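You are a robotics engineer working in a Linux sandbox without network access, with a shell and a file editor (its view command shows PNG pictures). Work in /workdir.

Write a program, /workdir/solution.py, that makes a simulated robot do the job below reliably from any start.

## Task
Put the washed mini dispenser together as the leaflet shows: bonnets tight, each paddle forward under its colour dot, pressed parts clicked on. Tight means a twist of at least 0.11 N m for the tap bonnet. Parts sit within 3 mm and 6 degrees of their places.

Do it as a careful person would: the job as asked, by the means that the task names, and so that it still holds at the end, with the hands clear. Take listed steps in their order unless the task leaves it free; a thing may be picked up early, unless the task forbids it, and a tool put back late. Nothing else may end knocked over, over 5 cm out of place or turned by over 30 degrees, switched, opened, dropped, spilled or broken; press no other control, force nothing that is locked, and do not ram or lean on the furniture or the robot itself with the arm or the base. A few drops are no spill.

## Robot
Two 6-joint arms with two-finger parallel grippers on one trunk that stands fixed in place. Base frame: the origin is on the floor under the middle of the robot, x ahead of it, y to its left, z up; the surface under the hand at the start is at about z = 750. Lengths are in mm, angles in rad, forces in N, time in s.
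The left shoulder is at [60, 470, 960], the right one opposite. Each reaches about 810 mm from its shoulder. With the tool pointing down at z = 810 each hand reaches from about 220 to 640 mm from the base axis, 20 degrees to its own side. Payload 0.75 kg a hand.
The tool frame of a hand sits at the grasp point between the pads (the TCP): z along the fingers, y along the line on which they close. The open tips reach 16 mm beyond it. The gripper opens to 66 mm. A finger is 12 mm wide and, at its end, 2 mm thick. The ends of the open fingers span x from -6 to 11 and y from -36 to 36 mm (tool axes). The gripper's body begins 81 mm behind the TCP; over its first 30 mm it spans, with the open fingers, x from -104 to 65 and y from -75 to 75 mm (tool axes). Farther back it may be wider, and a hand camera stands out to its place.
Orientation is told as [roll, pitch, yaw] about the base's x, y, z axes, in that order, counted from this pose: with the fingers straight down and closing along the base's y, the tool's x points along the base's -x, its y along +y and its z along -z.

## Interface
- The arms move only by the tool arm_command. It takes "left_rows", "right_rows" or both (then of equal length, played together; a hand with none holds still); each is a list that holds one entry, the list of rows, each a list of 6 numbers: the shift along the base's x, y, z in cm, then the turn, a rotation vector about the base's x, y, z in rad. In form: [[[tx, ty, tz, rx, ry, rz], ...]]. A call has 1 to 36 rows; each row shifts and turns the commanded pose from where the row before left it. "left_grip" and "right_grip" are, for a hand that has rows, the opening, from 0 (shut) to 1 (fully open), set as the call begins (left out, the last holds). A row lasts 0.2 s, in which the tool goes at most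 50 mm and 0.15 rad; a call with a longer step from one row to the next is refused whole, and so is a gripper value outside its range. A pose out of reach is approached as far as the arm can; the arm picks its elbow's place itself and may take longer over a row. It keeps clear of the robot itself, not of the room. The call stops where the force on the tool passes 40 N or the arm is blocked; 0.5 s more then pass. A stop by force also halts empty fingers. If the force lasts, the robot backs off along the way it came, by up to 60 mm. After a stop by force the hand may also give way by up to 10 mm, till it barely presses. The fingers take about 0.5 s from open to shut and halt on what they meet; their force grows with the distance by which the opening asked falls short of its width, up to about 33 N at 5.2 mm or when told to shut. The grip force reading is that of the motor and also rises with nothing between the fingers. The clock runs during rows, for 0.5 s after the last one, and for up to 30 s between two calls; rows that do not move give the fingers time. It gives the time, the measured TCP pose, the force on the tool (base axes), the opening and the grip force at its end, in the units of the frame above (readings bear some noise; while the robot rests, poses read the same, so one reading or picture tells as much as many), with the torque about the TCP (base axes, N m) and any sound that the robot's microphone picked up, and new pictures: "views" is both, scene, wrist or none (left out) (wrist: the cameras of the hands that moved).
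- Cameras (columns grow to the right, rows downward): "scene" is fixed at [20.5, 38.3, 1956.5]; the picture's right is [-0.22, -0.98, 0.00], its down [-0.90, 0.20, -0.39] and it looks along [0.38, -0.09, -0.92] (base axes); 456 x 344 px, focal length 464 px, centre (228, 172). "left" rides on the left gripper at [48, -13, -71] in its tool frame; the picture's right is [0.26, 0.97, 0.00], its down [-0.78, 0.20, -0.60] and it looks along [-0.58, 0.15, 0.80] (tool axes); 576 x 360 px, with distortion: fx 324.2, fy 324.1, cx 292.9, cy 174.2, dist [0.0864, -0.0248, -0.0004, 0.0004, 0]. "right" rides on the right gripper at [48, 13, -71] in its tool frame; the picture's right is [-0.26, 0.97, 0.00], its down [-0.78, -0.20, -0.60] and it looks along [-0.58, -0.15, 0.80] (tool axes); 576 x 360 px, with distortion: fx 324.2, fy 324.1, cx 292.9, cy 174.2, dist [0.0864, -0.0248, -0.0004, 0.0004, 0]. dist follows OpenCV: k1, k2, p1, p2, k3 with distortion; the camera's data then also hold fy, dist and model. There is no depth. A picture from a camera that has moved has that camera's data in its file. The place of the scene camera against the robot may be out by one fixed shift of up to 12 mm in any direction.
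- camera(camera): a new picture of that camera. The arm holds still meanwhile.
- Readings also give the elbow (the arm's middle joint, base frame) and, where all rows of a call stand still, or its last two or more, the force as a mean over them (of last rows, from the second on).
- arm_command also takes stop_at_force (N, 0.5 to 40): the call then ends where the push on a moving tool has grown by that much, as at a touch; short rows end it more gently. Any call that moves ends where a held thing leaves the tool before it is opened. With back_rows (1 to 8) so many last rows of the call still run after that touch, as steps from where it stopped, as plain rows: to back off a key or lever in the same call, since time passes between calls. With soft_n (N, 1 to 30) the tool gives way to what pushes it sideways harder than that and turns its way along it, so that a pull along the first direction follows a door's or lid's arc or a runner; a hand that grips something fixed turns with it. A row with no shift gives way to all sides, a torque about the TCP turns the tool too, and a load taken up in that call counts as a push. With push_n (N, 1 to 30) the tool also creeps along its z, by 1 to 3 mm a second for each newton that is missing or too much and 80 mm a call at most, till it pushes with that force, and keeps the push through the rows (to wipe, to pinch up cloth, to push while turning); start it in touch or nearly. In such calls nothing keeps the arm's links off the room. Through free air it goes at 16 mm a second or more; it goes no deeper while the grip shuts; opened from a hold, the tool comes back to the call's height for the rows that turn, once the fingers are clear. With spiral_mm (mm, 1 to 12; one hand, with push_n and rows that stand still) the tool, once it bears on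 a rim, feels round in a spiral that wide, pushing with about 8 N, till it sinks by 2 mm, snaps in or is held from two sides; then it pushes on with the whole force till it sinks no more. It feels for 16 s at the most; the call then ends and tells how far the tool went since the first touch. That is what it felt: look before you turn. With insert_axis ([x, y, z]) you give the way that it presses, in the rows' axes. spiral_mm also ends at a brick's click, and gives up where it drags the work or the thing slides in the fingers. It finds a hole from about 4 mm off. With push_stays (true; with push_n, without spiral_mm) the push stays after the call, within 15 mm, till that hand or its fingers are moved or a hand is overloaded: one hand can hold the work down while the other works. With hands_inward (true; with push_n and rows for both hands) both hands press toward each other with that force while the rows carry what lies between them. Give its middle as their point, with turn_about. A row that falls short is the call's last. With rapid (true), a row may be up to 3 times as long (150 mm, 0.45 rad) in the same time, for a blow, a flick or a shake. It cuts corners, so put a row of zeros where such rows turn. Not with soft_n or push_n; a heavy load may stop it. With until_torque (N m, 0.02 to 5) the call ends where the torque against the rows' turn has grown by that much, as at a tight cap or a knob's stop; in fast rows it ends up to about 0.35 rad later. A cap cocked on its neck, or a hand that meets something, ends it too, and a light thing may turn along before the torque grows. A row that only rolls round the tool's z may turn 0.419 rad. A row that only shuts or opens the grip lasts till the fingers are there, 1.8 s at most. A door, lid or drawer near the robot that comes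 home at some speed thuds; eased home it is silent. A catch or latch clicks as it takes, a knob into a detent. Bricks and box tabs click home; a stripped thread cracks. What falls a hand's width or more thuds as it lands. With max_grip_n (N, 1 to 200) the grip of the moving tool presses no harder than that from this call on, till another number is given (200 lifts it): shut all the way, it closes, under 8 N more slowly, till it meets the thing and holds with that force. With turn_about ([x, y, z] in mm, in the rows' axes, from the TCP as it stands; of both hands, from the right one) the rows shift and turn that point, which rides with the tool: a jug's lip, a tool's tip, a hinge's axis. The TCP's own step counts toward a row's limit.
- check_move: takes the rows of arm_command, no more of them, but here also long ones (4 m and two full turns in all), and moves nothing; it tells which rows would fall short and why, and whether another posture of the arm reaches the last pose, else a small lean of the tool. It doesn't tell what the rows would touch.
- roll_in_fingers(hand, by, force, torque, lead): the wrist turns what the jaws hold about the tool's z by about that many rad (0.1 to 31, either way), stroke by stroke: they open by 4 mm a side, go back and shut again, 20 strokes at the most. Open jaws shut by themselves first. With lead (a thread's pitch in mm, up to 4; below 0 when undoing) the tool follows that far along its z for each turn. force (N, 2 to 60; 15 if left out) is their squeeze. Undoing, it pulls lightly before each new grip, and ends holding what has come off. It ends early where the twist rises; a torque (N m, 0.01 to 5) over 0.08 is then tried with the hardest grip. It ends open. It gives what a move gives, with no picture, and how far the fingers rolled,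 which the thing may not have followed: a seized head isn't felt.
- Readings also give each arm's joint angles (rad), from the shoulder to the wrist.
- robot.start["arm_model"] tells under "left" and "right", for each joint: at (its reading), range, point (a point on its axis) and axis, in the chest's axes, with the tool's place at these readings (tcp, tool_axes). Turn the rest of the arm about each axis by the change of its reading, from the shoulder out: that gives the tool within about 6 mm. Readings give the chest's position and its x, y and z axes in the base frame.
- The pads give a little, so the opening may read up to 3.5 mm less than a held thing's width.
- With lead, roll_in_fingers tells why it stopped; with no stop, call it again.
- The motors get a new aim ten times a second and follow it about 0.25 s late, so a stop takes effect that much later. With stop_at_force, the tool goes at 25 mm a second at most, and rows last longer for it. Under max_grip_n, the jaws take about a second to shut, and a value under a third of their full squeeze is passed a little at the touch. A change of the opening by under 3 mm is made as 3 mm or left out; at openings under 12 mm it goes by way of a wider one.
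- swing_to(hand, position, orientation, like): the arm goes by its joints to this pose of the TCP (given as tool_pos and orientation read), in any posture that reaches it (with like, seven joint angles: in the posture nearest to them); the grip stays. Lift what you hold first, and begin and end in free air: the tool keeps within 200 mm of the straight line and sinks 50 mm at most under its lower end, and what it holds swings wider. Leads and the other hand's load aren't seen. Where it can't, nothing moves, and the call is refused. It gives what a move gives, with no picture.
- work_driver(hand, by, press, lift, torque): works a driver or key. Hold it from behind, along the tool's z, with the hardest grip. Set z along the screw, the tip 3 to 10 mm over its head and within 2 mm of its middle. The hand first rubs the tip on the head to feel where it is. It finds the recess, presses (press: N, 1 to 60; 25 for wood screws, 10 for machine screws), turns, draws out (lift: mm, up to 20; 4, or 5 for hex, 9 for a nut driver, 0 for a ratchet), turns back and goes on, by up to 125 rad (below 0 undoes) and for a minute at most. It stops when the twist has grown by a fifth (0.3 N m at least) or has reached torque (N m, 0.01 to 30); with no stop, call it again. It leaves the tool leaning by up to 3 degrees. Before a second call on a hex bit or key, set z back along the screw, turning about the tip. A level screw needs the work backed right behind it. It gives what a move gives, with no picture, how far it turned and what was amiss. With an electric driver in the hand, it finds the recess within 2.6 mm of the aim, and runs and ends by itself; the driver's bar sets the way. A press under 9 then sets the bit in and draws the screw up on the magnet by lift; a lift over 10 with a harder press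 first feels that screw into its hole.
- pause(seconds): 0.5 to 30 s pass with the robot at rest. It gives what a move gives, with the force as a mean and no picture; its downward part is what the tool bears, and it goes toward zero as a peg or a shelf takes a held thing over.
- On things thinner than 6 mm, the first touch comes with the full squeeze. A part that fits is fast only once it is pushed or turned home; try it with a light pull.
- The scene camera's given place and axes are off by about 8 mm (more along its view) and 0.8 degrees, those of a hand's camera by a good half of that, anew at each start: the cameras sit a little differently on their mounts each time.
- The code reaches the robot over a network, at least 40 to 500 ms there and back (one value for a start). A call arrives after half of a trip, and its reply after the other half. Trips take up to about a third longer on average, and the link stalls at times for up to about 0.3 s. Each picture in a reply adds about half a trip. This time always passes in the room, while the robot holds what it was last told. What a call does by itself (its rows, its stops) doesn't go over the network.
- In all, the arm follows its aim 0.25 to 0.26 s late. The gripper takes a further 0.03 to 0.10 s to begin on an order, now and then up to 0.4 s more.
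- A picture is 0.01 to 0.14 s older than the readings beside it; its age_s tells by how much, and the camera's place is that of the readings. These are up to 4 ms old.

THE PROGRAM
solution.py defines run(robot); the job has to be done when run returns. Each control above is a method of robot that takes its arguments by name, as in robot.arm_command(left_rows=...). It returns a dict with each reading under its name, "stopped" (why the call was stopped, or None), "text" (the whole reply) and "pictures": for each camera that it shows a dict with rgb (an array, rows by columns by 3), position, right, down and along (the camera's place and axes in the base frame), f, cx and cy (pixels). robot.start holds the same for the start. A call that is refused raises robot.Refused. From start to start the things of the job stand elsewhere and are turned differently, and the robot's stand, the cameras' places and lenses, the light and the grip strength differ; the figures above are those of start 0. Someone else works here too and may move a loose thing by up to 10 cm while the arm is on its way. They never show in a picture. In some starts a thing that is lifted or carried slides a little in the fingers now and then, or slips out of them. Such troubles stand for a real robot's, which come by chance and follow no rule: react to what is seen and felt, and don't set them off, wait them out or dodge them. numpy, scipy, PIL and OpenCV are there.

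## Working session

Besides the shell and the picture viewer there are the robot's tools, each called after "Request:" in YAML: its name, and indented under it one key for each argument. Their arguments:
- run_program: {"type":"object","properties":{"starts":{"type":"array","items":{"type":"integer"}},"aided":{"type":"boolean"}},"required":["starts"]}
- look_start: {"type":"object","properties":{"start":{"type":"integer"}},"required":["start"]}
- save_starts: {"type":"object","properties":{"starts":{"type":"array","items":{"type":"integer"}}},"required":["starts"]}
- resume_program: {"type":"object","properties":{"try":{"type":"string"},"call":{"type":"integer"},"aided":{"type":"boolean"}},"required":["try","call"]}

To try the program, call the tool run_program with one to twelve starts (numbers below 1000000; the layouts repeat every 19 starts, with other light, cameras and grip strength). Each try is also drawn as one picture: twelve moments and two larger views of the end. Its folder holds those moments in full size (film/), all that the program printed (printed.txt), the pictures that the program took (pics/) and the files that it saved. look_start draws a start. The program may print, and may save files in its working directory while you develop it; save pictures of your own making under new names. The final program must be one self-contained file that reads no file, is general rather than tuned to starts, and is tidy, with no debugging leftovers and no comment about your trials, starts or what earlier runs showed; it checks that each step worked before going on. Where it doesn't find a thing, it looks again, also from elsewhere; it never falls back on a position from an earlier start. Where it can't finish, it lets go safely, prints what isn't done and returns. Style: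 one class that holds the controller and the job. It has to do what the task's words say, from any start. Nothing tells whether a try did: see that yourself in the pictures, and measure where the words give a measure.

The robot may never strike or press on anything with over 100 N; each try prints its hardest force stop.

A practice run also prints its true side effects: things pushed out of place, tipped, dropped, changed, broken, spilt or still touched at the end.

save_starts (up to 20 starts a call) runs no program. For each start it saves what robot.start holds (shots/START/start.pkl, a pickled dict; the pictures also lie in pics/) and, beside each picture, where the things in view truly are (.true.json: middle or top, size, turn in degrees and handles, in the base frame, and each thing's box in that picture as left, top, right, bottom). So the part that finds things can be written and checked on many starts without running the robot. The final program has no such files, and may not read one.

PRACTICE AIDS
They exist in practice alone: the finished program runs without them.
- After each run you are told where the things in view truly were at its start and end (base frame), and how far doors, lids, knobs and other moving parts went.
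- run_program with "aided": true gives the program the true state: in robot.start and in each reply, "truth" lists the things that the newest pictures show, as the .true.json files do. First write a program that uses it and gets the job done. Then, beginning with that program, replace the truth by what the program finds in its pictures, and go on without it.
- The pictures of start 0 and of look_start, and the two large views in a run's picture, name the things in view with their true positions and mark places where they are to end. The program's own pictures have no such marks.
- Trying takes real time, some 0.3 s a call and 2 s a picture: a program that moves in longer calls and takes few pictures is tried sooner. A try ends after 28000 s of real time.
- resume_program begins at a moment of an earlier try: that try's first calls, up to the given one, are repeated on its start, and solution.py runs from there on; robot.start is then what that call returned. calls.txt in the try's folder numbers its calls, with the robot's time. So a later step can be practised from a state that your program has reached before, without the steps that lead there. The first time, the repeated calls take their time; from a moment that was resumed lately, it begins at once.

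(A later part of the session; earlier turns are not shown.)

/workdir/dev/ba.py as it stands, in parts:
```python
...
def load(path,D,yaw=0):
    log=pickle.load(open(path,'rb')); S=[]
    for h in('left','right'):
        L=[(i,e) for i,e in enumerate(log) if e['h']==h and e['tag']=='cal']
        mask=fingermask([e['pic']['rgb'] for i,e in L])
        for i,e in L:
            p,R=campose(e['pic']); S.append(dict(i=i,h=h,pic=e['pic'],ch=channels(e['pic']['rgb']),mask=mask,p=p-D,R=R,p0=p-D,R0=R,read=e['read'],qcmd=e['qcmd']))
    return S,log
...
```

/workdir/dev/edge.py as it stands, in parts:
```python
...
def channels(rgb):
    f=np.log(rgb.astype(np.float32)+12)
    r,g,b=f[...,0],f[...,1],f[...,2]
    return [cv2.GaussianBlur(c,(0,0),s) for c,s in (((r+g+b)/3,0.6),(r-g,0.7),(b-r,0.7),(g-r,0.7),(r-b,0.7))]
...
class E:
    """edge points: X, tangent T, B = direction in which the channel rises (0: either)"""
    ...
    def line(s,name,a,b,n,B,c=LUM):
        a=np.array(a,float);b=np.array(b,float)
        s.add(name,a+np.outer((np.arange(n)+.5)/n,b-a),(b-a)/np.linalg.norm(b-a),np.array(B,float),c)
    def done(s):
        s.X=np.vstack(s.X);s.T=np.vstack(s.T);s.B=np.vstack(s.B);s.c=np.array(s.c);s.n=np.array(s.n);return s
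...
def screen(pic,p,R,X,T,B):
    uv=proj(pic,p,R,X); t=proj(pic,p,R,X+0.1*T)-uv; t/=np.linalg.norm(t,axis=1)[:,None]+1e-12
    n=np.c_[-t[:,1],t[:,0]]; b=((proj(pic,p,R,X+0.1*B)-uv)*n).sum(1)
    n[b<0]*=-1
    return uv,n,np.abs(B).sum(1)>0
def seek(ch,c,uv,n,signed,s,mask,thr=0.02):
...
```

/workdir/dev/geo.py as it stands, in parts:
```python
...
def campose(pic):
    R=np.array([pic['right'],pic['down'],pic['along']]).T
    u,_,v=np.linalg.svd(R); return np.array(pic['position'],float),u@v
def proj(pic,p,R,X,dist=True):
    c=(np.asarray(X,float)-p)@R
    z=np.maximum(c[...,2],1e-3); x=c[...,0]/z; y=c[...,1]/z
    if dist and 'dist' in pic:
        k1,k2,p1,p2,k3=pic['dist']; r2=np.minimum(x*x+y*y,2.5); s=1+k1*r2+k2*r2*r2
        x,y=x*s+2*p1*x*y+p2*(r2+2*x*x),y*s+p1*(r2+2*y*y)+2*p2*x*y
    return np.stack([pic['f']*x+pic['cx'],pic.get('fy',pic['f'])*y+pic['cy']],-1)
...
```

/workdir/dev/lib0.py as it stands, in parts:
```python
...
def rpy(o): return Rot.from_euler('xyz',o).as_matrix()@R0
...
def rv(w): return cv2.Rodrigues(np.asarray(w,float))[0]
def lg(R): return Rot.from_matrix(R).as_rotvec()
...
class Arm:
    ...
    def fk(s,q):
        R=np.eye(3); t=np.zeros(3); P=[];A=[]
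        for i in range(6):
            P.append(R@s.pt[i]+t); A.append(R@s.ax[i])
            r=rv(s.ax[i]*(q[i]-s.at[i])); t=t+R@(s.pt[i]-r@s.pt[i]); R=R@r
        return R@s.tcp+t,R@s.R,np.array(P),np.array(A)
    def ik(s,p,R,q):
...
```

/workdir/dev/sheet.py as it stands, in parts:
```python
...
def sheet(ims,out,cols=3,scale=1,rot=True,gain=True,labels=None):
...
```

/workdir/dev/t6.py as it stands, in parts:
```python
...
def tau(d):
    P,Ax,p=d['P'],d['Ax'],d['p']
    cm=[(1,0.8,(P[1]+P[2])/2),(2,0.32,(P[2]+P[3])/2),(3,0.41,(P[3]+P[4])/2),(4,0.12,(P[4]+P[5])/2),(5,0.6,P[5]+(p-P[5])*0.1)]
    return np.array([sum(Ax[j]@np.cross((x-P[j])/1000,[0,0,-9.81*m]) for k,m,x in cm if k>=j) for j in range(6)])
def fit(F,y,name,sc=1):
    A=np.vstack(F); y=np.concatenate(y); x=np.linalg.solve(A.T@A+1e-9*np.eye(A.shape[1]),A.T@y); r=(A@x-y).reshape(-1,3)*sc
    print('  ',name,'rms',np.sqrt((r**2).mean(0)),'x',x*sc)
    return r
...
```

View /workdir/tmp/a.png

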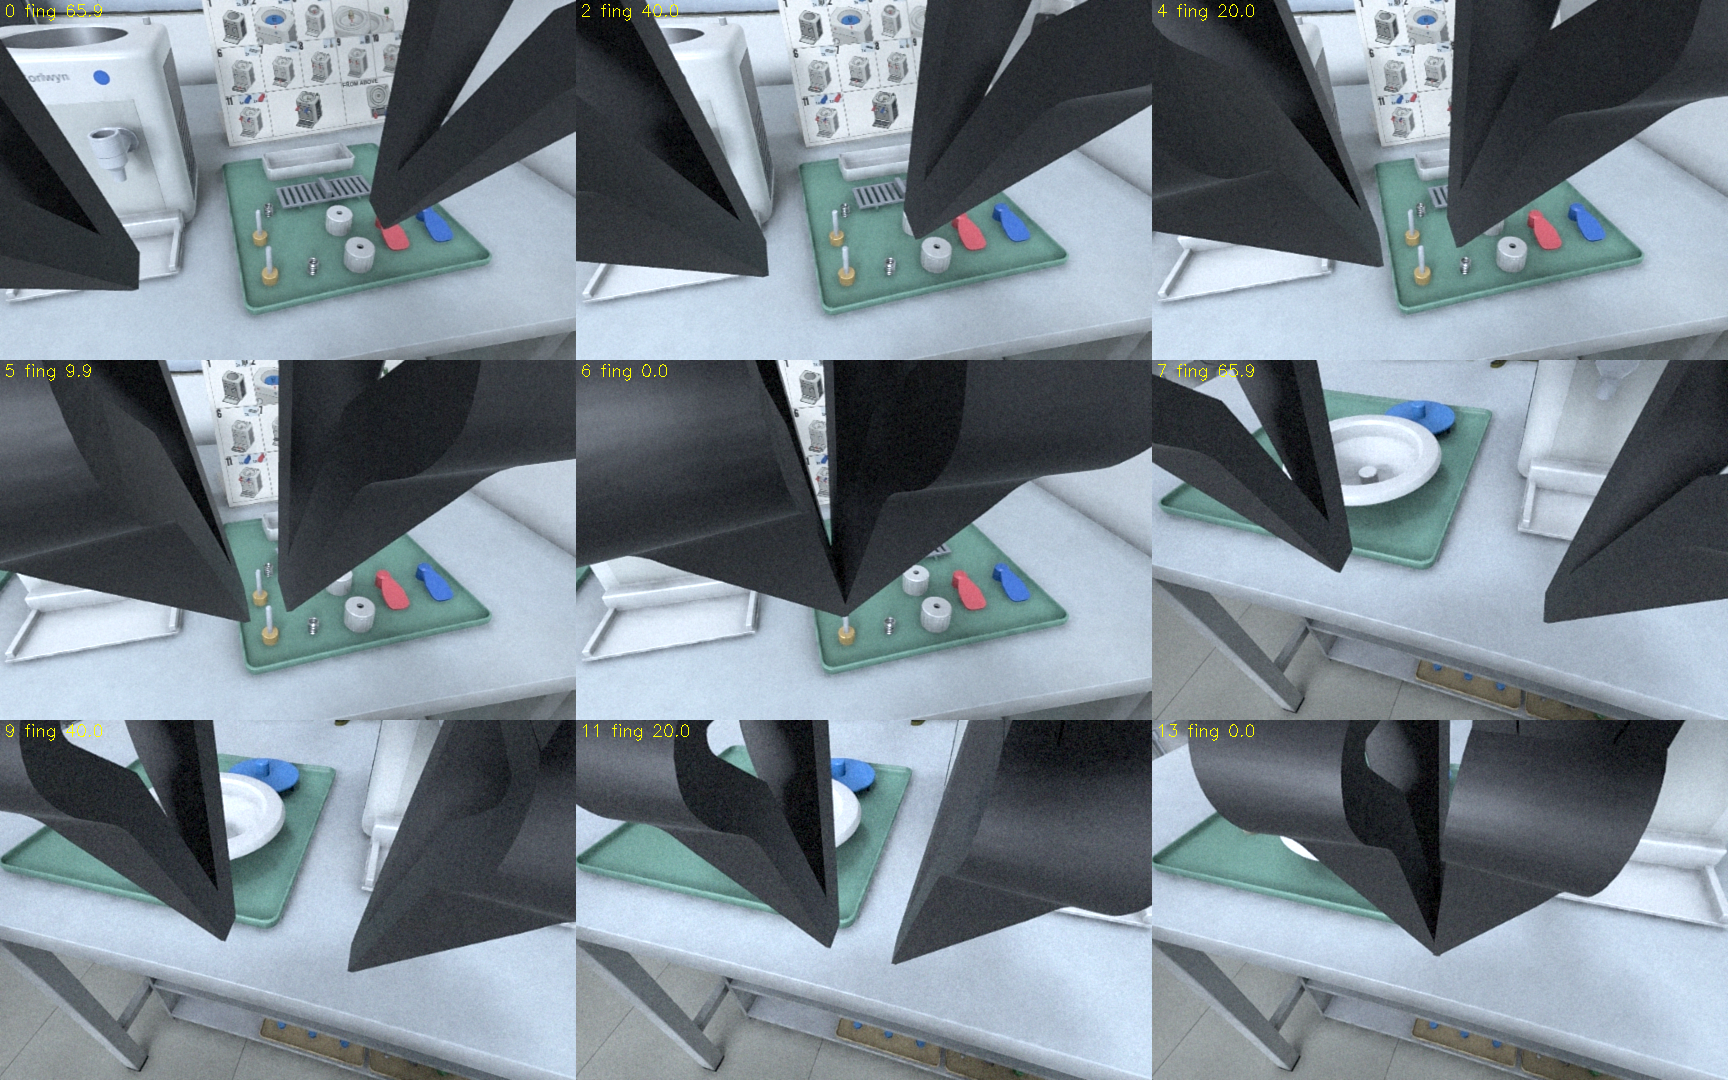

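```bash
cd /workdir/dev
cat > fing.py <<'EOF'
from edge import *
from lib0 import rpy
np.set_printoptions(linewidth=200,suppress=True,precision=2)
def mount(start,h):
    pic=start['pictures'][h]; p0=np.array(start[h+'_tool_pos']); Rt=rpy(start[h+'_orientation']); cp,cR=campose(pic); return Rt.T@(cp-p0),Rt.T@cR
G=[]
log=pickle.load(open('../runs/007_start6/log.pkl','rb'))
for h in('right','left'):
    G.append(dict(h=h,st=6,m=mount(log[0]['start'],h),shots=[(e['pic'],e['read'][h+'_gripper_width']) for e in log if e['h']==h]))
for st in range(19):
    if st==6: continue
    d=pickle.load(open(f'../shots/{st}/start.pkl','rb'))
    for h in('right','left'): G.append(dict(h=h,st=st,m=mount(d,h),shots=[(d['pictures'][h],d[h+'_gripper_width'])]))
for st in (0,11):
    l=pickle.load(open(f'../runs/005_start{st}/log.pkl','rb'))
    for g in G:
        if g['st']==st: g['shots']+=[(e['pic'],e['read'][g['h']+'_gripper_width']) for e in l if e['h']==g['h']][:5]
print(np.mean([g['m'][0] for g in G if g['h']=='right'],0),np.std([g['m'][0] for g in G if g['h']=='right'],0))
# lines: far edge (two points), tip edge, outer edge ; y is measured outward from the pad plane
F0=dict(ax=-6,ay=0.3,az=16,bx=6,by=0.3,fx=-27,fy=0.5,cx=6,cy=2,ox=14,oy=14)
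def lines(f): 
    A=np.array([f['ax'],f['ay'],f['az']]);B=np.array([f['bx'],f['by'],f['az']])
    return [(A,np.array([f['fx'],f['fy'],-30.]),24,(1,1,0)),(A,B,5,(0,1,-1)),(np.array([f['cx'],f['cy'],f['az']]),np.array([f['ox'],f['oy'],-16.]),18,(0,-1,0))]
def fm(f,w):
    e=E()
    for s in(1,-1):
        for k,(a,b,n,B) in enumerate(lines(f)):
            m=np.array([1,s,1]); o=np.array([0,s*w/2,0]); d=(b-a)/np.linalg.norm(b-a)
            e.line(str(k),(a+d*1.5)*m+o,(b-d*1.5)*m+o,n,-np.array(B)*m)
    return e.done()
def pose(g,d): return g['m'][0]+d[:3],g['m'][1]@rv(d[3:])
ok=np.ones((360,576),np.float32); ok[:3]=ok[-3:]=0; ok[:,:3]=ok[:,-3:]=0
for g in G: g['d']=np.zeros(6); g['ch']=[[channels(p['rgb'])[0]] for p,w in g['shots']]
def cor(g,f,s):
    g['obs']=[]
    for (pic,w),ch in zip(g['shots'],g['ch']):
        e=fm(f,w); uv,n,sg=screen(pic,*pose(g,g['d']),e.X,e.T,e.B); m,k=seek(ch,e.c,uv,n,sg,s,ok,0.08); g['obs'].append((k>0,m[k>0],n[k>0]))
def res(g,f,d):
    return np.concatenate([((proj(pic,*pose(g,d),fm(f,w).X[k])-m)*n).sum(1) for (pic,w),(k,m,n) in zip(g['shots'],g['obs'])])
sig=np.array([2.5]*3+[0.006]*3)
if __name__=='__main__':
    f=dict(F0); names=list(f)
    for s in (40,30,20,12,8,5,3,3,2):
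        for g in G: cor(g,f,s)
        for it in range(3):
            H=np.eye(len(names))*1e-2; b=np.zeros(len(names)); keep=[]; rr=[]
            for g in G:
                r=res(g,f,g['d']); w=1/(1+(r/(s/5))**2)/(s/3)**2; rr.append(r)
                A=np.array([(res(g,{**f,k:f[k]+1e-3},g['d'])-r)/1e-3 for k in names]).T
                B=np.array([(res(g,f,g['d']+k)-r)/k.sum() for k in np.diag(sig*1e-3)]).T
                iB=np.linalg.inv(B.T@(w[:,None]*B)+np.diag(sig**-2)); bB=B.T@(w*r)+g['d']/sig**2; HAB=A.T@(w[:,None]*B)
                H+=A.T@(w[:,None]*A)-HAB@iB@HAB.T; b+=A.T@(w*r)-HAB@iB@bB; keep.append((iB,bB,HAB))
            da=-np.linalg.solve(H,b)*(s<35)
            for k,v in zip(names,da): f[k]+=v
            for g,(iB,bB,HAB) in zip(G,keep): g['d']=g['d']-iB@(bB+HAB.T@da)
        print(s,np.median(np.abs(np.concatenate(rr))).round(2),{k:round(float(v),2) for k,v in f.items()})
    Dd=np.array([g['d'] for g in G])*[1,1,1,57.3,57.3,57.3]
    for h in('right','left'):
        k=[g['h']==h for g in G]; print(h,Dd[k].mean(0),Dd[k].std(0),np.abs(Dd[k]).max(0))
    for g,d in zip(G,Dd):
        if g['st'] in(0,6,11): print(g['st'],g['h'],d,np.percentile(np.abs(res(g,f,g['d'])),[50,90]))
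    print([int(np.percentile(np.abs(res(g,f,g['d'])),80)*10) for g in G],[int(g['obs'][0][0].sum()) for g in G])
    from sheet import sheet
    ims=[]
    for g,i in((G[0],0),(G[0],4),(G[1],3)):
        pic,w=g['shots'][i]; im=pic['rgb'].copy()
        for u in proj(pic,*pose(g,g['d']),fm(f,w).X): cv2.circle(im,np.int32(u*16),20,(255,0,255),-1,cv2.LINE_AA,4)
        ims.append(im)
    sheet(ims,'../tmp/a.png')
EOF
time python3 fing.py
```

```text
[ 47.93  12.61 -71.37] [0.53 0.44 0.16]
40 6.09 {'ax': -6.0, 'ay': 0.3, 'az': 16.0, 'bx': 6.0, 'by': 0.3, 'fx': -27.0, 'fy': 0.5, 'cx': 6.0, 'cy': 2.0, 'ox': 14.0, 'oy': 14.0}
30 1.27 {'ax': -0.49, 'ay': 0.1, 'az': 15.84, 'bx': 9.74, 'by': -0.82, 'fx': -15.87, 'fy': 3.97, 'cx': 8.64, 'cy': 2.13, 'ox': 15.02, 'oy': 16.1}
20 0.34 {'ax': -0.88, 'ay': -0.13, 'az': 15.33, 'bx': 14.09, 'by': -0.61, 'fx': -17.18, 'fy': 4.31, 'cx': 8.93, 'cy': 1.94, 'ox': 15.2, 'oy': 15.64}
12 0.22 {'ax': -0.91, 'ay': -0.13, 'az': 15.53, 'bx': 16.19, 'by': -0.15, 'fx': -17.2, 'fy': 4.35, 'cx': 8.89, 'cy': 1.89, 'ox': 15.21, 'oy': 15.62}
8 0.16 {'ax': -0.94, 'ay': -0.1, 'az': 15.71, 'bx': 17.72, 'by': 0.07, 'fx': -17.29, 'fy': 4.41, 'cx': 8.82, 'cy': 1.93, 'ox': 15.21, 'oy': 15.63}
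5 0.12 {'ax': -0.98, 'ay': -0.08, 'az': 15.75, 'bx': 18.42, 'by': 0.06, 'fx': -17.35, 'fy': 4.45, 'cx': 8.78, 'cy': 2.02, 'ox': 15.21, 'oy': 15.66}
3 0.09 {'ax': -0.97, 'ay': -0.07, 'az': 15.76, 'bx': 17.73, 'by': 0.09, 'fx': -17.42, 'fy': 4.5, 'cx': 8.78, 'cy': 2.05, 'ox': 15.21, 'oy': 15.72}
3 0.1 {'ax': -0.98, 'ay': -0.06, 'az': 15.7, 'bx': 18.0, 'by': 0.05, 'fx': -17.41, 'fy': 4.5, 'cx': 8.78, 'cy': 2.06, 'ox': 15.2, 'oy': 15.69}
2 0.09 {'ax': -0.96, 'ay': -0.06, 'az': 15.7, 'bx': 16.68, 'by': 0.05, 'fx': -17.47, 'fy': 4.53, 'cx': 8.78, 'cy': 2.12, 'ox': 15.2, 'oy': 15.75}
right [-0.73  0.36  0.54 -0.08 -0.16  0.01] [3.33 2.68 4.05 0.24 0.21 0.27] [6.66 7.33 8.2  0.57 0.66 0.4 ]
left [ 0.73 -0.04 -0.46  0.04  0.18 -0.14] [3.5  2.14 3.99 0.28 0.25 0.31] [7.22 4.15 8.96 0.61 0.62 0.74]
6 right [-4.12 -7.33  5.57  0.49  0.08 -0.37] [0.14 0.4 ]
6 left [ 7.22 -0.03 -5.35  0.51  0.62  0.16] [0.12 0.4 ]
0 right [ 2.21 -0.49  2.81 -0.57 -0.17  0.28] [0.06 0.2 ]
0 left [-6.7   1.72  2.21 -0.15  0.03 -0.6 ] [0.09 0.29]
11 right [-1.12 -1.24 -4.02 -0.15 -0.13 -0.24] [0.08 0.28]
11 left [ 1.36 -3.7   2.   -0.61 -0.29  0.06] [0.09 0.36]
[3, 2, 1, 2, 1, 1, 2, 1, 1, 1, 1, 1, 1, 1, 1, 2, 2, 1, 2, 2, 1, 1, 1, 2, 1, 2, 3, 1, 1, 1, 2, 1, 1, 1, 1, 1, 1, 1] [85, 90, 88, 89, 90, 87, 76, 90, 87, 90, 92, 90, 87, 89, 86, 86, 90, 90, 85, 87, 91, 90, 85, 90, 90, 90, 69, 90, 90, 90, 52, 89, 48, 90, 88, 87, 88, 90]
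real	0m13.076s
user	0m12.440s
sys	0m0.349s
```

```bash
cd /workdir/dev
cat > t7.py <<'EOF'
from t6 import *
from scipy.optimize import least_squares
for st,D in((0,[501,-90,750.]),(11,[451,-90,750.])):
    g,S=pickle.load(open(f'ba{st}.pkl','rb')); start=pickle.load(open(f'../runs/005_start{st}/log.pkl','rb'))[0]['start']
    for h in('right','left'):
        arm=Arm(start,h); L=[s for s in S if s['h']==h and len(s['obs'][0])>80]
        M=[]
        for s in L:
            p=np.array(s['read'][h+'_tool_pos']); R=rpy(s['read'][h+'_orientation']); M.append(np.r_[R.T@(s['p0']+D-p),lg(R.T@s['R0'])*57.3])
        M=np.array(M); print(st,h,'mount',M.mean(0),M.std(0)); c=M.mean(0)[:3]; A=rv(M.mean(0)[3:]/57.3)
        for src in('joints','tool','cam'):
            Q=[]
            for s in L:
                q=np.array(s['read'][h+'_joint angles'])[J]
                if src=='tool': q=arm.ik(np.array(s['read'][h+'_tool_pos']),rpy(s['read'][h+'_orientation']),q)[0]
                if src=='cam': R=s['R0']@A.T; q=arm.ik(s['p0']+D-R@c,R,q)[0]
                p,R,P,Ax=arm.fk(q); Q.append((q,tau(dict(P=P,Ax=Ax,p=p))))
            sig=np.r_[[.05]*6,[.01]*4,[10]*3,[4]*3,[.006]*3,[1e-9]*6]
            def res(x):
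                r=[]
                for s,(q,t) in zip(L,Q):
                    p,R,_,_=arm.fk(q+x[:6]+np.r_[0,x[6:10],0]*t+x[19:25]*q); cp=p+x[10:13]+R@(c+x[13:16]); cR=R@A@rv(x[16:19])
                    tt=cp+cR@[0,0,200]-(s['p']+D+s['R']@[0,0,200])
                    r.append(np.r_[tt,lg(cR@s['R'].T)*57.3*3])
                return np.r_[np.ravel(r)/0.4,x/sig]
            o=least_squares(res,np.zeros(25),x_scale=sig,loss='soft_l1'); r=o.fun[:-25].reshape(-1,6)*0.4/[1,1,1,3,3,3]
            print('  ',src,np.median(np.abs(r),0)*1.48,'a',o.x[:6]*57.3,'c',o.x[6:10]*57.3,o.x[10:16],o.x[16:19]*57.3)
EOF
python3 t7.py
```

```text
0 right mount [ 47.43  12.24 -71.18 -25.66 -33.29 100.86] [0.31 0.29 0.22 0.05 0.04 0.04]
   joints [0.36 0.38 0.6  0.11 0.12 0.25] a [ 0.84 -0.64 -0.02 -2.68 -0.91 -1.95] c [ 0.03 -0.04 -0.06 -0.33] [-3.27  3.27 -8.86  3.07  0.32  1.41] [-0.74 -0.02 -0.04]
   tool [0.22 0.24 0.35 0.09 0.12 0.2 ] a [ 0.84 -0.55 -0.14 -2.69 -0.91 -1.95] c [ 0.02 -0.02 -0.03 -0.26] [-3.53  3.05 -8.51  2.99  0.4   1.67] [-0.74 -0.01 -0.03]
   cam [0.27 0.26 0.35 0.08 0.14 0.22] a [ 0.85 -0.57 -0.01 -2.72 -0.93 -1.93] c [ 0.02 -0.06 -0.06 -0.27] [-4.2   3.11 -9.08  2.44 -0.09  1.33] [-0.71 -0.   -0.03]
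0 left mount [ 47.7  -12.6  -71.45 -31.07 -23.99  72.44] [0.2  0.15 0.1  0.03 0.06 0.03]
   joints [0.23 0.24 0.63 0.09 0.1  0.1 ] a [ 0.08 -0.37 -0.57  0.91  1.33  1.12] c [-0.02  0.15 -0.58 -0.36] [ 8.58  3.35 -6.93 -5.86  0.49  2.07] [-0.17 -0.15 -0.13]
   tool [0.25 0.09 0.23 0.07 0.14 0.13] a [-0.05 -0.4  -0.25  0.99  1.31  0.99] c [-0.01  0.05 -0.3  -0.02] [ 7.42  2.94 -7.27 -6.05  0.81  1.86] [-0.28 -0.11 -0.1 ]
   cam [0.12 0.17 0.18 0.05 0.1  0.12] a [-0.06 -0.66 -0.14  0.97  1.24  0.98] c [-0.    0.08 -0.4  -0.03] [ 7.09  2.09 -8.32 -6.18  1.3   1.58] [-0.21 -0.12 -0.1 ]
11 right mount [ 48.48  12.8  -71.3  -25.64 -33.31 100.8 ] [0.2  0.23 0.21 0.06 0.05 0.04]
   joints [0.49 0.51 0.73 0.1  0.16 0.15] a [ 0.27 -0.13  0.23 -0.79  0.15  0.13] c [-0.01 -0.09 -0.42 -0.73] [ 0.7   1.26 -8.52  0.17 -0.11 -6.85] [-0.56 -0.34 -0.21]
   tool [0.41 0.47 0.66 0.07 0.21 0.15] a [ 0.34 -0.21 -0.01 -0.79  0.17  0.19] c [ 0.   -0.02 -0.49 -0.73] [ 1.05  0.89 -8.46  0.05  0.02 -6.7 ] [-0.55 -0.35 -0.21]
   cam [0.5  0.33 0.65 0.08 0.16 0.15] a [ 0.32 -0.29  0.21 -0.77  0.16  0.16] c [ 0.   -0.08 -0.47 -0.67] [ 1.47  1.27 -9.25  0.34  0.1  -7.14] [-0.51 -0.38 -0.22]
11 left mount [ 47.98 -12.75 -71.41 -31.11 -24.    72.4 ] [0.18 0.19 0.18 0.05 0.04 0.04]
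   joints [0.33 0.21 0.51 0.07 0.21 0.08] a [ 0.99 -0.51  0.39 -3.12 -2.03 -2.29] c [ 0.03 -0.24  0.13  0.15] [ -8.15  -5.1  -10.38   3.34  -3.78   1.76] [-1.   -0.16 -0.06]
   tool [0.2  0.37 0.16 0.07 0.17 0.07] a [ 0.96 -0.3  -0.34 -3.02 -2.12 -2.34] c [ 0.01 -0.04 -0.11 -0.36] [ -8.05  -4.14 -10.     2.91  -4.52   1.47] [-0.9  -0.09 -0.02]
   cam [0.25 0.12 0.33 0.06 0.13 0.11] a [ 0.95 -0.31 -0.08 -3.06 -2.04 -2.33] c [ 0.01 -0.13 -0.   -0.32] [ -8.07  -4.57 -10.52   3.    -4.3    1.01] [-0.95 -0.14 -0.05]
```

```bash
cd /workdir/dev; cat > t8.py <<'EOF'
from t6 import *
for st in(0,11):
    log=pickle.load(open(f'../runs/005_start{st}/log.pkl','rb'))
    for h in('right','left'):
        arm=Arm(log[0]['start'],h); X=[];Y=[];G=[];S=[];prev=None
        for e in log:
            if e['h']!=h or e['tag']!='cal': continue
            r=e['read']; p=np.array(r[h+'_tool_pos']); q=arm.ik(p,rpy(r[h+'_orientation']),np.array(r[h+'_joint angles'])[J])[0]
            _,R,P,Ax=arm.fk(q); Jm=np.vstack([np.cross(Ax,p-P).T/1000,Ax.T])
            t=-Jm.T@np.r_[r.get(h+'_mean force',r[h+'_contact_force']),r[h+'_torque']]
            if prev is not None: X.append(e['qcmd']-q); Y.append(t); G.append(tau(dict(P=P,Ax=Ax,p=p))); S.append(q-prev)
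            prev=q
        X,Y,G,S=map(np.array,(X,Y,G,S)); print(st,h)
        for j in range(6):
            A=np.c_[Y[:,j],np.ones(len(Y)),G[:,j]]; c=np.linalg.lstsq(A,X[:,j]*1000,rcond=None)[0]
            big=np.abs(S[:,j])>0.05
            A2=np.c_[np.sign(S[:,j]),np.ones(len(Y)),G[:,j]][big]; c2=np.linalg.lstsq(A2,X[big,j]*1000,rcond=None)[0]; c3=np.linalg.lstsq(A2,Y[big,j],rcond=None)[0]
            print('  J%d lag=mrad/Nm,const,grav'%(j+1),c,'res %.1f'%np.std(A@c-X[:,j]*1000),'| lag~sign',c2,'%.1f'%np.std(A2@c2-X[big,j]*1000),'| tau~sign',c3,'%.2f'%np.std(A2@c3-Y[big,j]),'g %.1f..%.1f'%(G[:,j].min(),G[:,j].max()))
EOF
python3 t8.py
```

```text
0 right
  J1 lag=mrad/Nm,const,grav [ 1.08 -2.08  0.  ] res 3.8 | lag~sign [ 0.84 -2.56  0.  ] 3.7 | tau~sign [0.31 0.19 0.  ] 0.48 g 0.0..0.0
  J2 lag=mrad/Nm,const,grav [ -8.32 -29.68   3.63] res 14.8 | lag~sign [18.14  4.88 -1.19] 6.5 | tau~sign [-0.42  1.   -0.27] 0.65 g 3.4..7.9
  J3 lag=mrad/Nm,const,grav [  3.41 -61.56  11.98] res 10.4 | lag~sign [ 11.71 -56.17  10.05] 10.1 | tau~sign [ 2.88 -6.03  1.67] 1.08 g 3.1..3.8
  J4 lag=mrad/Nm,const,grav [-1.57 -6.43 11.78] res 7.1 | lag~sign [ 2.37 -7.14 20.59] 7.0 | tau~sign [ 0.01  0.01 -0.36] 0.19 g -0.2..0.4
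  J5 lag=mrad/Nm,const,grav [ -0.81   9.86 -41.32] res 7.2 | lag~sign [  2.34  10.13 -35.85] 7.2 | tau~sign [-1.49 -0.58  2.16] 1.38 g -0.2..0.4
  J6 lag=mrad/Nm,const,grav [    41.03      3.6  -37684.64] res 6.4 | lag~sign [    -0.38      3.33 -42023.58] 6.4 | tau~sign [  0.01  -0.   -11.83] 0.02 g -0.0..0.0
0 left
  J1 lag=mrad/Nm,const,grav [1.39 6.01 0.  ] res 4.2 | lag~sign [-0.87  7.97  0.  ] 4.1 | tau~sign [0.31 0.07 0.  ] 0.48 g 0.0..0.0
  J2 lag=mrad/Nm,const,grav [   1.93 -165.78   21.71] res 17.4 | lag~sign [ 15.59 -58.55   6.55] 14.7 | tau~sign [ -1.09 -11.3    1.48] 1.26 g 6.1..8.3
  J3 lag=mrad/Nm,const,grav [  1.13 232.73 -63.09] res 23.9 | lag~sign [ -0.29 315.73 -87.26] 22.0 | tau~sign [ 3.04 -0.33  0.05] 0.76 g 3.3..3.8
  J4 lag=mrad/Nm,const,grav [ -5.71 -27.97  17.65] res 13.7 | lag~sign [ 11.7  -34.73  92.94] 11.9 | tau~sign [-0.04  0.07 -0.38] 0.11 g -0.1..0.3
  J5 lag=mrad/Nm,const,grav [   1.01   15.19 -142.  ] res 14.6 | lag~sign [  -7.     14.68 -139.65] 13.7 | tau~sign [-1.72 -0.85  4.65] 1.65 g 0.1..0.4
  J6 lag=mrad/Nm,const,grav [     -69.27      -22.24 -9519625.76] res 11.1 | lag~sign [       3.63      -15.81 -8370792.67] 10.8 | tau~sign [    0.01     0.05 13937.82] 0.02 g -0.0..-0.0
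11 right
  J1 lag=mrad/Nm,const,grav [1.52 5.53 0.  ] res 3.7 | lag~sign [0.6  5.61 0.  ] 3.4 | tau~sign [0.07 0.02 0.  ] 0.37 g 0.0..0.0
  J2 lag=mrad/Nm,const,grav [ -4.51 -37.17   5.61] res 12.9 | lag~sign [13.38 -3.91 -0.73] 8.6 | tau~sign [-0.31 -0.22 -0.02] 0.50 g 2.9..7.3
  J3 lag=mrad/Nm,const,grav [  2.83  26.45 -10.37] res 9.8 | lag~sign [ 6.49 21.89 -9.22] 10.2 | tau~sign [ 2.3  -2.18  0.58] 0.57 g 3.0..3.7
  J4 lag=mrad/Nm,const,grav [ 3.24 -6.89 22.58] res 9.2 | lag~sign [ 2.64 -6.74 30.26] 8.5 | tau~sign [-0.03  0.01 -0.16] 0.17 g -0.2..0.4
  J5 lag=mrad/Nm,const,grav [ -1.94   7.44 -14.16] res 8.9 | lag~sign [  1.81   8.25 -17.4 ] 9.2 | tau~sign [-1.05 -0.46  1.4 ] 1.02 g -0.2..0.4
  J6 lag=mrad/Nm,const,grav [     95.01       4.13 -207017.79] res 7.9 | lag~sign [     -0.86       3.86 -276092.69] 8.4 | tau~sign [   0.      0.   -658.03] 0.03 g -0.0..0.0
11 left
  J1 lag=mrad/Nm,const,grav [ 0.08 -5.34  0.  ] res 2.9 | lag~sign [ 1.63 -5.37  0.  ] 2.4 | tau~sign [0.73 0.21 0.  ] 0.71 g 0.0..0.0
  J2 lag=mrad/Nm,const,grav [-23.26 -36.37   1.76] res 9.3 | lag~sign [   9.34 -101.54   13.88] 14.8 | tau~sign [-0.21  3.63 -0.63] 0.49 g 5.7..8.1
  J3 lag=mrad/Nm,const,grav [   2.96 -472.38  129.05] res 13.9 | lag~sign [   8.89 -520.64  141.85] 15.9 | tau~sign [  2.47 -16.68   4.5 ] 1.93 g 3.3..3.6
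  J4 lag=mrad/Nm,const,grav [-8.39  2.97 -5.33] res 3.5 | lag~sign [0.85 1.8  5.96] 4.0 | tau~sign [ 0.13 -0.06 -0.21] 0.21 g -0.1..0.4
  J5 lag=mrad/Nm,const,grav [ -0.57  20.71 -80.68] res 11.5 | lag~sign [  6.35  20.93 -64.07] 10.6 | tau~sign [-0.91 -3.28 16.09] 1.46 g 0.0..0.3
  J6 lag=mrad/Nm,const,grav [    -73.82     -11.45 -251635.88] res 3.9 | lag~sign [      0.58      -9.23 -159051.09] 4.4 | tau~sign [   -0.      -0.03 -1381.52] 0.02 g -0.0..0.0
```

```bash
cd /workdir && ls && ls dev runs && cat dev/lib0.py
```

```text
dev
pics
runs
shots
solution.py
start0
tmp
dev:
ba.py
ba0.pkl
ba11.pkl
crop.py
edge.py
fing.py
geo.py
lib0.py
sheet.py
t1.py
t2.py
t3.py
t4.py
t5.py
t6.py
t7.py
t8.py

runs:
002_start1
003_start0
004_start0
005_start0
005_start11
006_start6
007_start6
import numpy as np, pickle, time
from scipy.spatial.transform import Rotation as Rot
R0=np.diag([-1.,1,-1])
def rpy(o): return Rot.from_euler('xyz',o).as_matrix()@R0
def Rz(a): return Rot.from_euler('z',a).as_matrix()
def Ry(a): return Rot.from_euler('y',a).as_matrix()
def Rx(a): return Rot.from_euler('x',a).as_matrix()
class C:
    def __init__(s,robot):
        s.r=robot; s.last=robot.start; s.log=[]
        s.cmd={h:s.pose(h) for h in ('left','right')}
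        s.cam={}
        for h in ('left','right'):
            pic=s.r.start['pictures'][h]; p0,R=s.pose(h)
            s.cam[h]=(R.T@(pic['position']-p0), R.T@np.array([pic['right'],pic['down'],pic['along']]).T)
    def pose(s,h):
        return np.array(s.last[h+'_tool_pos']), rpy(s.last[h+'_orientation'])
    def go(s,h,p,R,step=35,**kw):
        p=np.array(p,float)
        p0,R0_=s.cmd[h]
        d=p-p0; w=Rot.from_matrix(R@R0_.T).as_rotvec()
        n=int(max(1,np.ceil(np.linalg.norm(d)/step),np.ceil(np.linalg.norm(w)/0.12)))
        rows=[list(d/n/10)+list(w/n)]*n+[[0]*6]*2
        s.last=s.r.arm_command(**{h+'_rows':[rows]},**kw)
        s.cmd[h]=(p,R)
        p1,R1=s.pose(h)
        pass
        if np.linalg.norm(p1-p)>25 or s.last['stopped']: s.cmd[h]=(p1,R1); print('short',h,p,p1)
    def snap(s,h,tag=''):
        r=s.r.camera(camera=h)
        s.log.append(dict(tag=tag,h=h,pic=r['pictures'][h],truth=r.get('truth'),read={k:v for k,v in s.last.items() if k not in('pictures','truth')},cmd=s.cmd.get(h)))
        return r
    def look(s,h,target,dist,elev,az=0,tag='',v=-0.15):
        c,A=s.cam[h]
        u=-0.05 if h=='right' else 0.05
        ray=A@np.array([u,v,1.]); ray/=np.linalg.norm(ray)
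        d=np.array([np.cos(elev)*np.cos(az),np.cos(elev)*np.sin(az),-np.sin(elev)])
        rd=R0@ray
        pitch=np.arcsin(-rd[2])-elev
        Rt=Rz(az)@Ry(-pitch)@Rz(-np.arctan2(rd[1],rd[0]))@R0
        cam=np.array(target)-dist*d
        s.go(h,cam-Rt@c,Rt)
        return s.snap(h,tag)
    def save(s):
        pickle.dump(s.log,open('log.pkl','wb'))
import cv2
def rv(w): return cv2.Rodrigues(np.asarray(w,float))[0]
def lg(R): return Rot.from_matrix(R).as_rotvec()
J=[0,1,3,4,5,6]
class Arm:
    def __init__(s,start,h):
        m=start['arm_model'][h]; o=np.array([0,0,960.])
        s.at=np.array(m['at'])[J]; s.pt=np.array(m['point'])[J]+o; s.ax=np.array(m['axis'])[J]
        s.ax/=np.linalg.norm(s.ax,axis=1)[:,None]
        s.tcp=np.array(m['tcp'])+o; u,_,v=np.linalg.svd(np.array(m['tool_axes']).T); s.R=u@v
        s.rng=np.array(m['range'])[J]
    def fk(s,q):
        R=np.eye(3); t=np.zeros(3); P=[];A=[]
        for i in range(6):
            P.append(R@s.pt[i]+t); A.append(R@s.ax[i])
            r=rv(s.ax[i]*(q[i]-s.at[i])); t=t+R@(s.pt[i]-r@s.pt[i]); R=R@r
        return R@s.tcp+t,R@s.R,np.array(P),np.array(A)
    def ik(s,p,R,q):
        q=np.array(q,float)
        for _ in range(60):
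            p1,R1,P,A=s.fk(q); e=np.r_[p-p1,200*lg(R@R1.T)]
            if np.linalg.norm(e)<0.02: break
            Jm=np.vstack([np.cross(A,p1-P).T,200*A.T])
            d=np.linalg.solve(Jm.T@Jm+25*np.eye(6),Jm.T@e); d*=min(1,0.3/np.abs(d).max())
            q=np.clip(q+d,s.rng[:,0]+0.03,s.rng[:,1]-0.03); q[2]=max(q[2],0.35)
        return q,np.linalg.norm(e)
def lookpose(c,h,target,dist,elev,az,v=-0.15,roll=0):
    cc,A=c.cam[h]
    u=-0.05 if h=='right' else 0.05
    ray=A@np.array([u,v,1.]); ray/=np.linalg.norm(ray)
    d=np.array([np.cos(elev)*np.cos(az),np.cos(elev)*np.sin(az),-np.sin(elev)])
    rd=R0@ray
    pitch=np.arcsin(-rd[2])-elev
    Rt=rv(d*roll)@Rz(az)@Ry(-pitch)@Rz(-np.arctan2(rd[1],rd[0]))@R0
    return np.array(target)-dist*d-Rt@cc,Rt
BODY=np.array([[x,y,z] for x in(-104,-20,65) for y in (-75,0,75) for z in(-81,-140)]+[[0,36,16],[0,-36,16],[0,50,-30],[0,-50,-30],[60,0,-60],[0,0,-200]],float)
def clear(p,R,D,m=30):
    X=p+BODY@R.T-D
    if X[:,2].min()<85: return False
    for lo,hi in (([-58,-100,0],[126,100,245]),([-115,-70,100],[-50,70,165])):
        if (np.linalg.norm(np.maximum(0,np.maximum(lo-X,X-hi)),axis=1)<m).any(): return False
    if (X[:,0]>130).any(): return False
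    return True
def pathok(arm,q,p0,R0_,p,R,D):
    w=lg(R@R0_.T)
    for t in np.linspace(0,1,12)[1:]:
        pp=p0+t*(p-p0); RR=rv(w*t)@R0_
        if not clear(pp,RR,D): return None
        q,e=arm.ik(pp,RR,q)
        if e>1 or q[4]<0.3: return None
    return q
```

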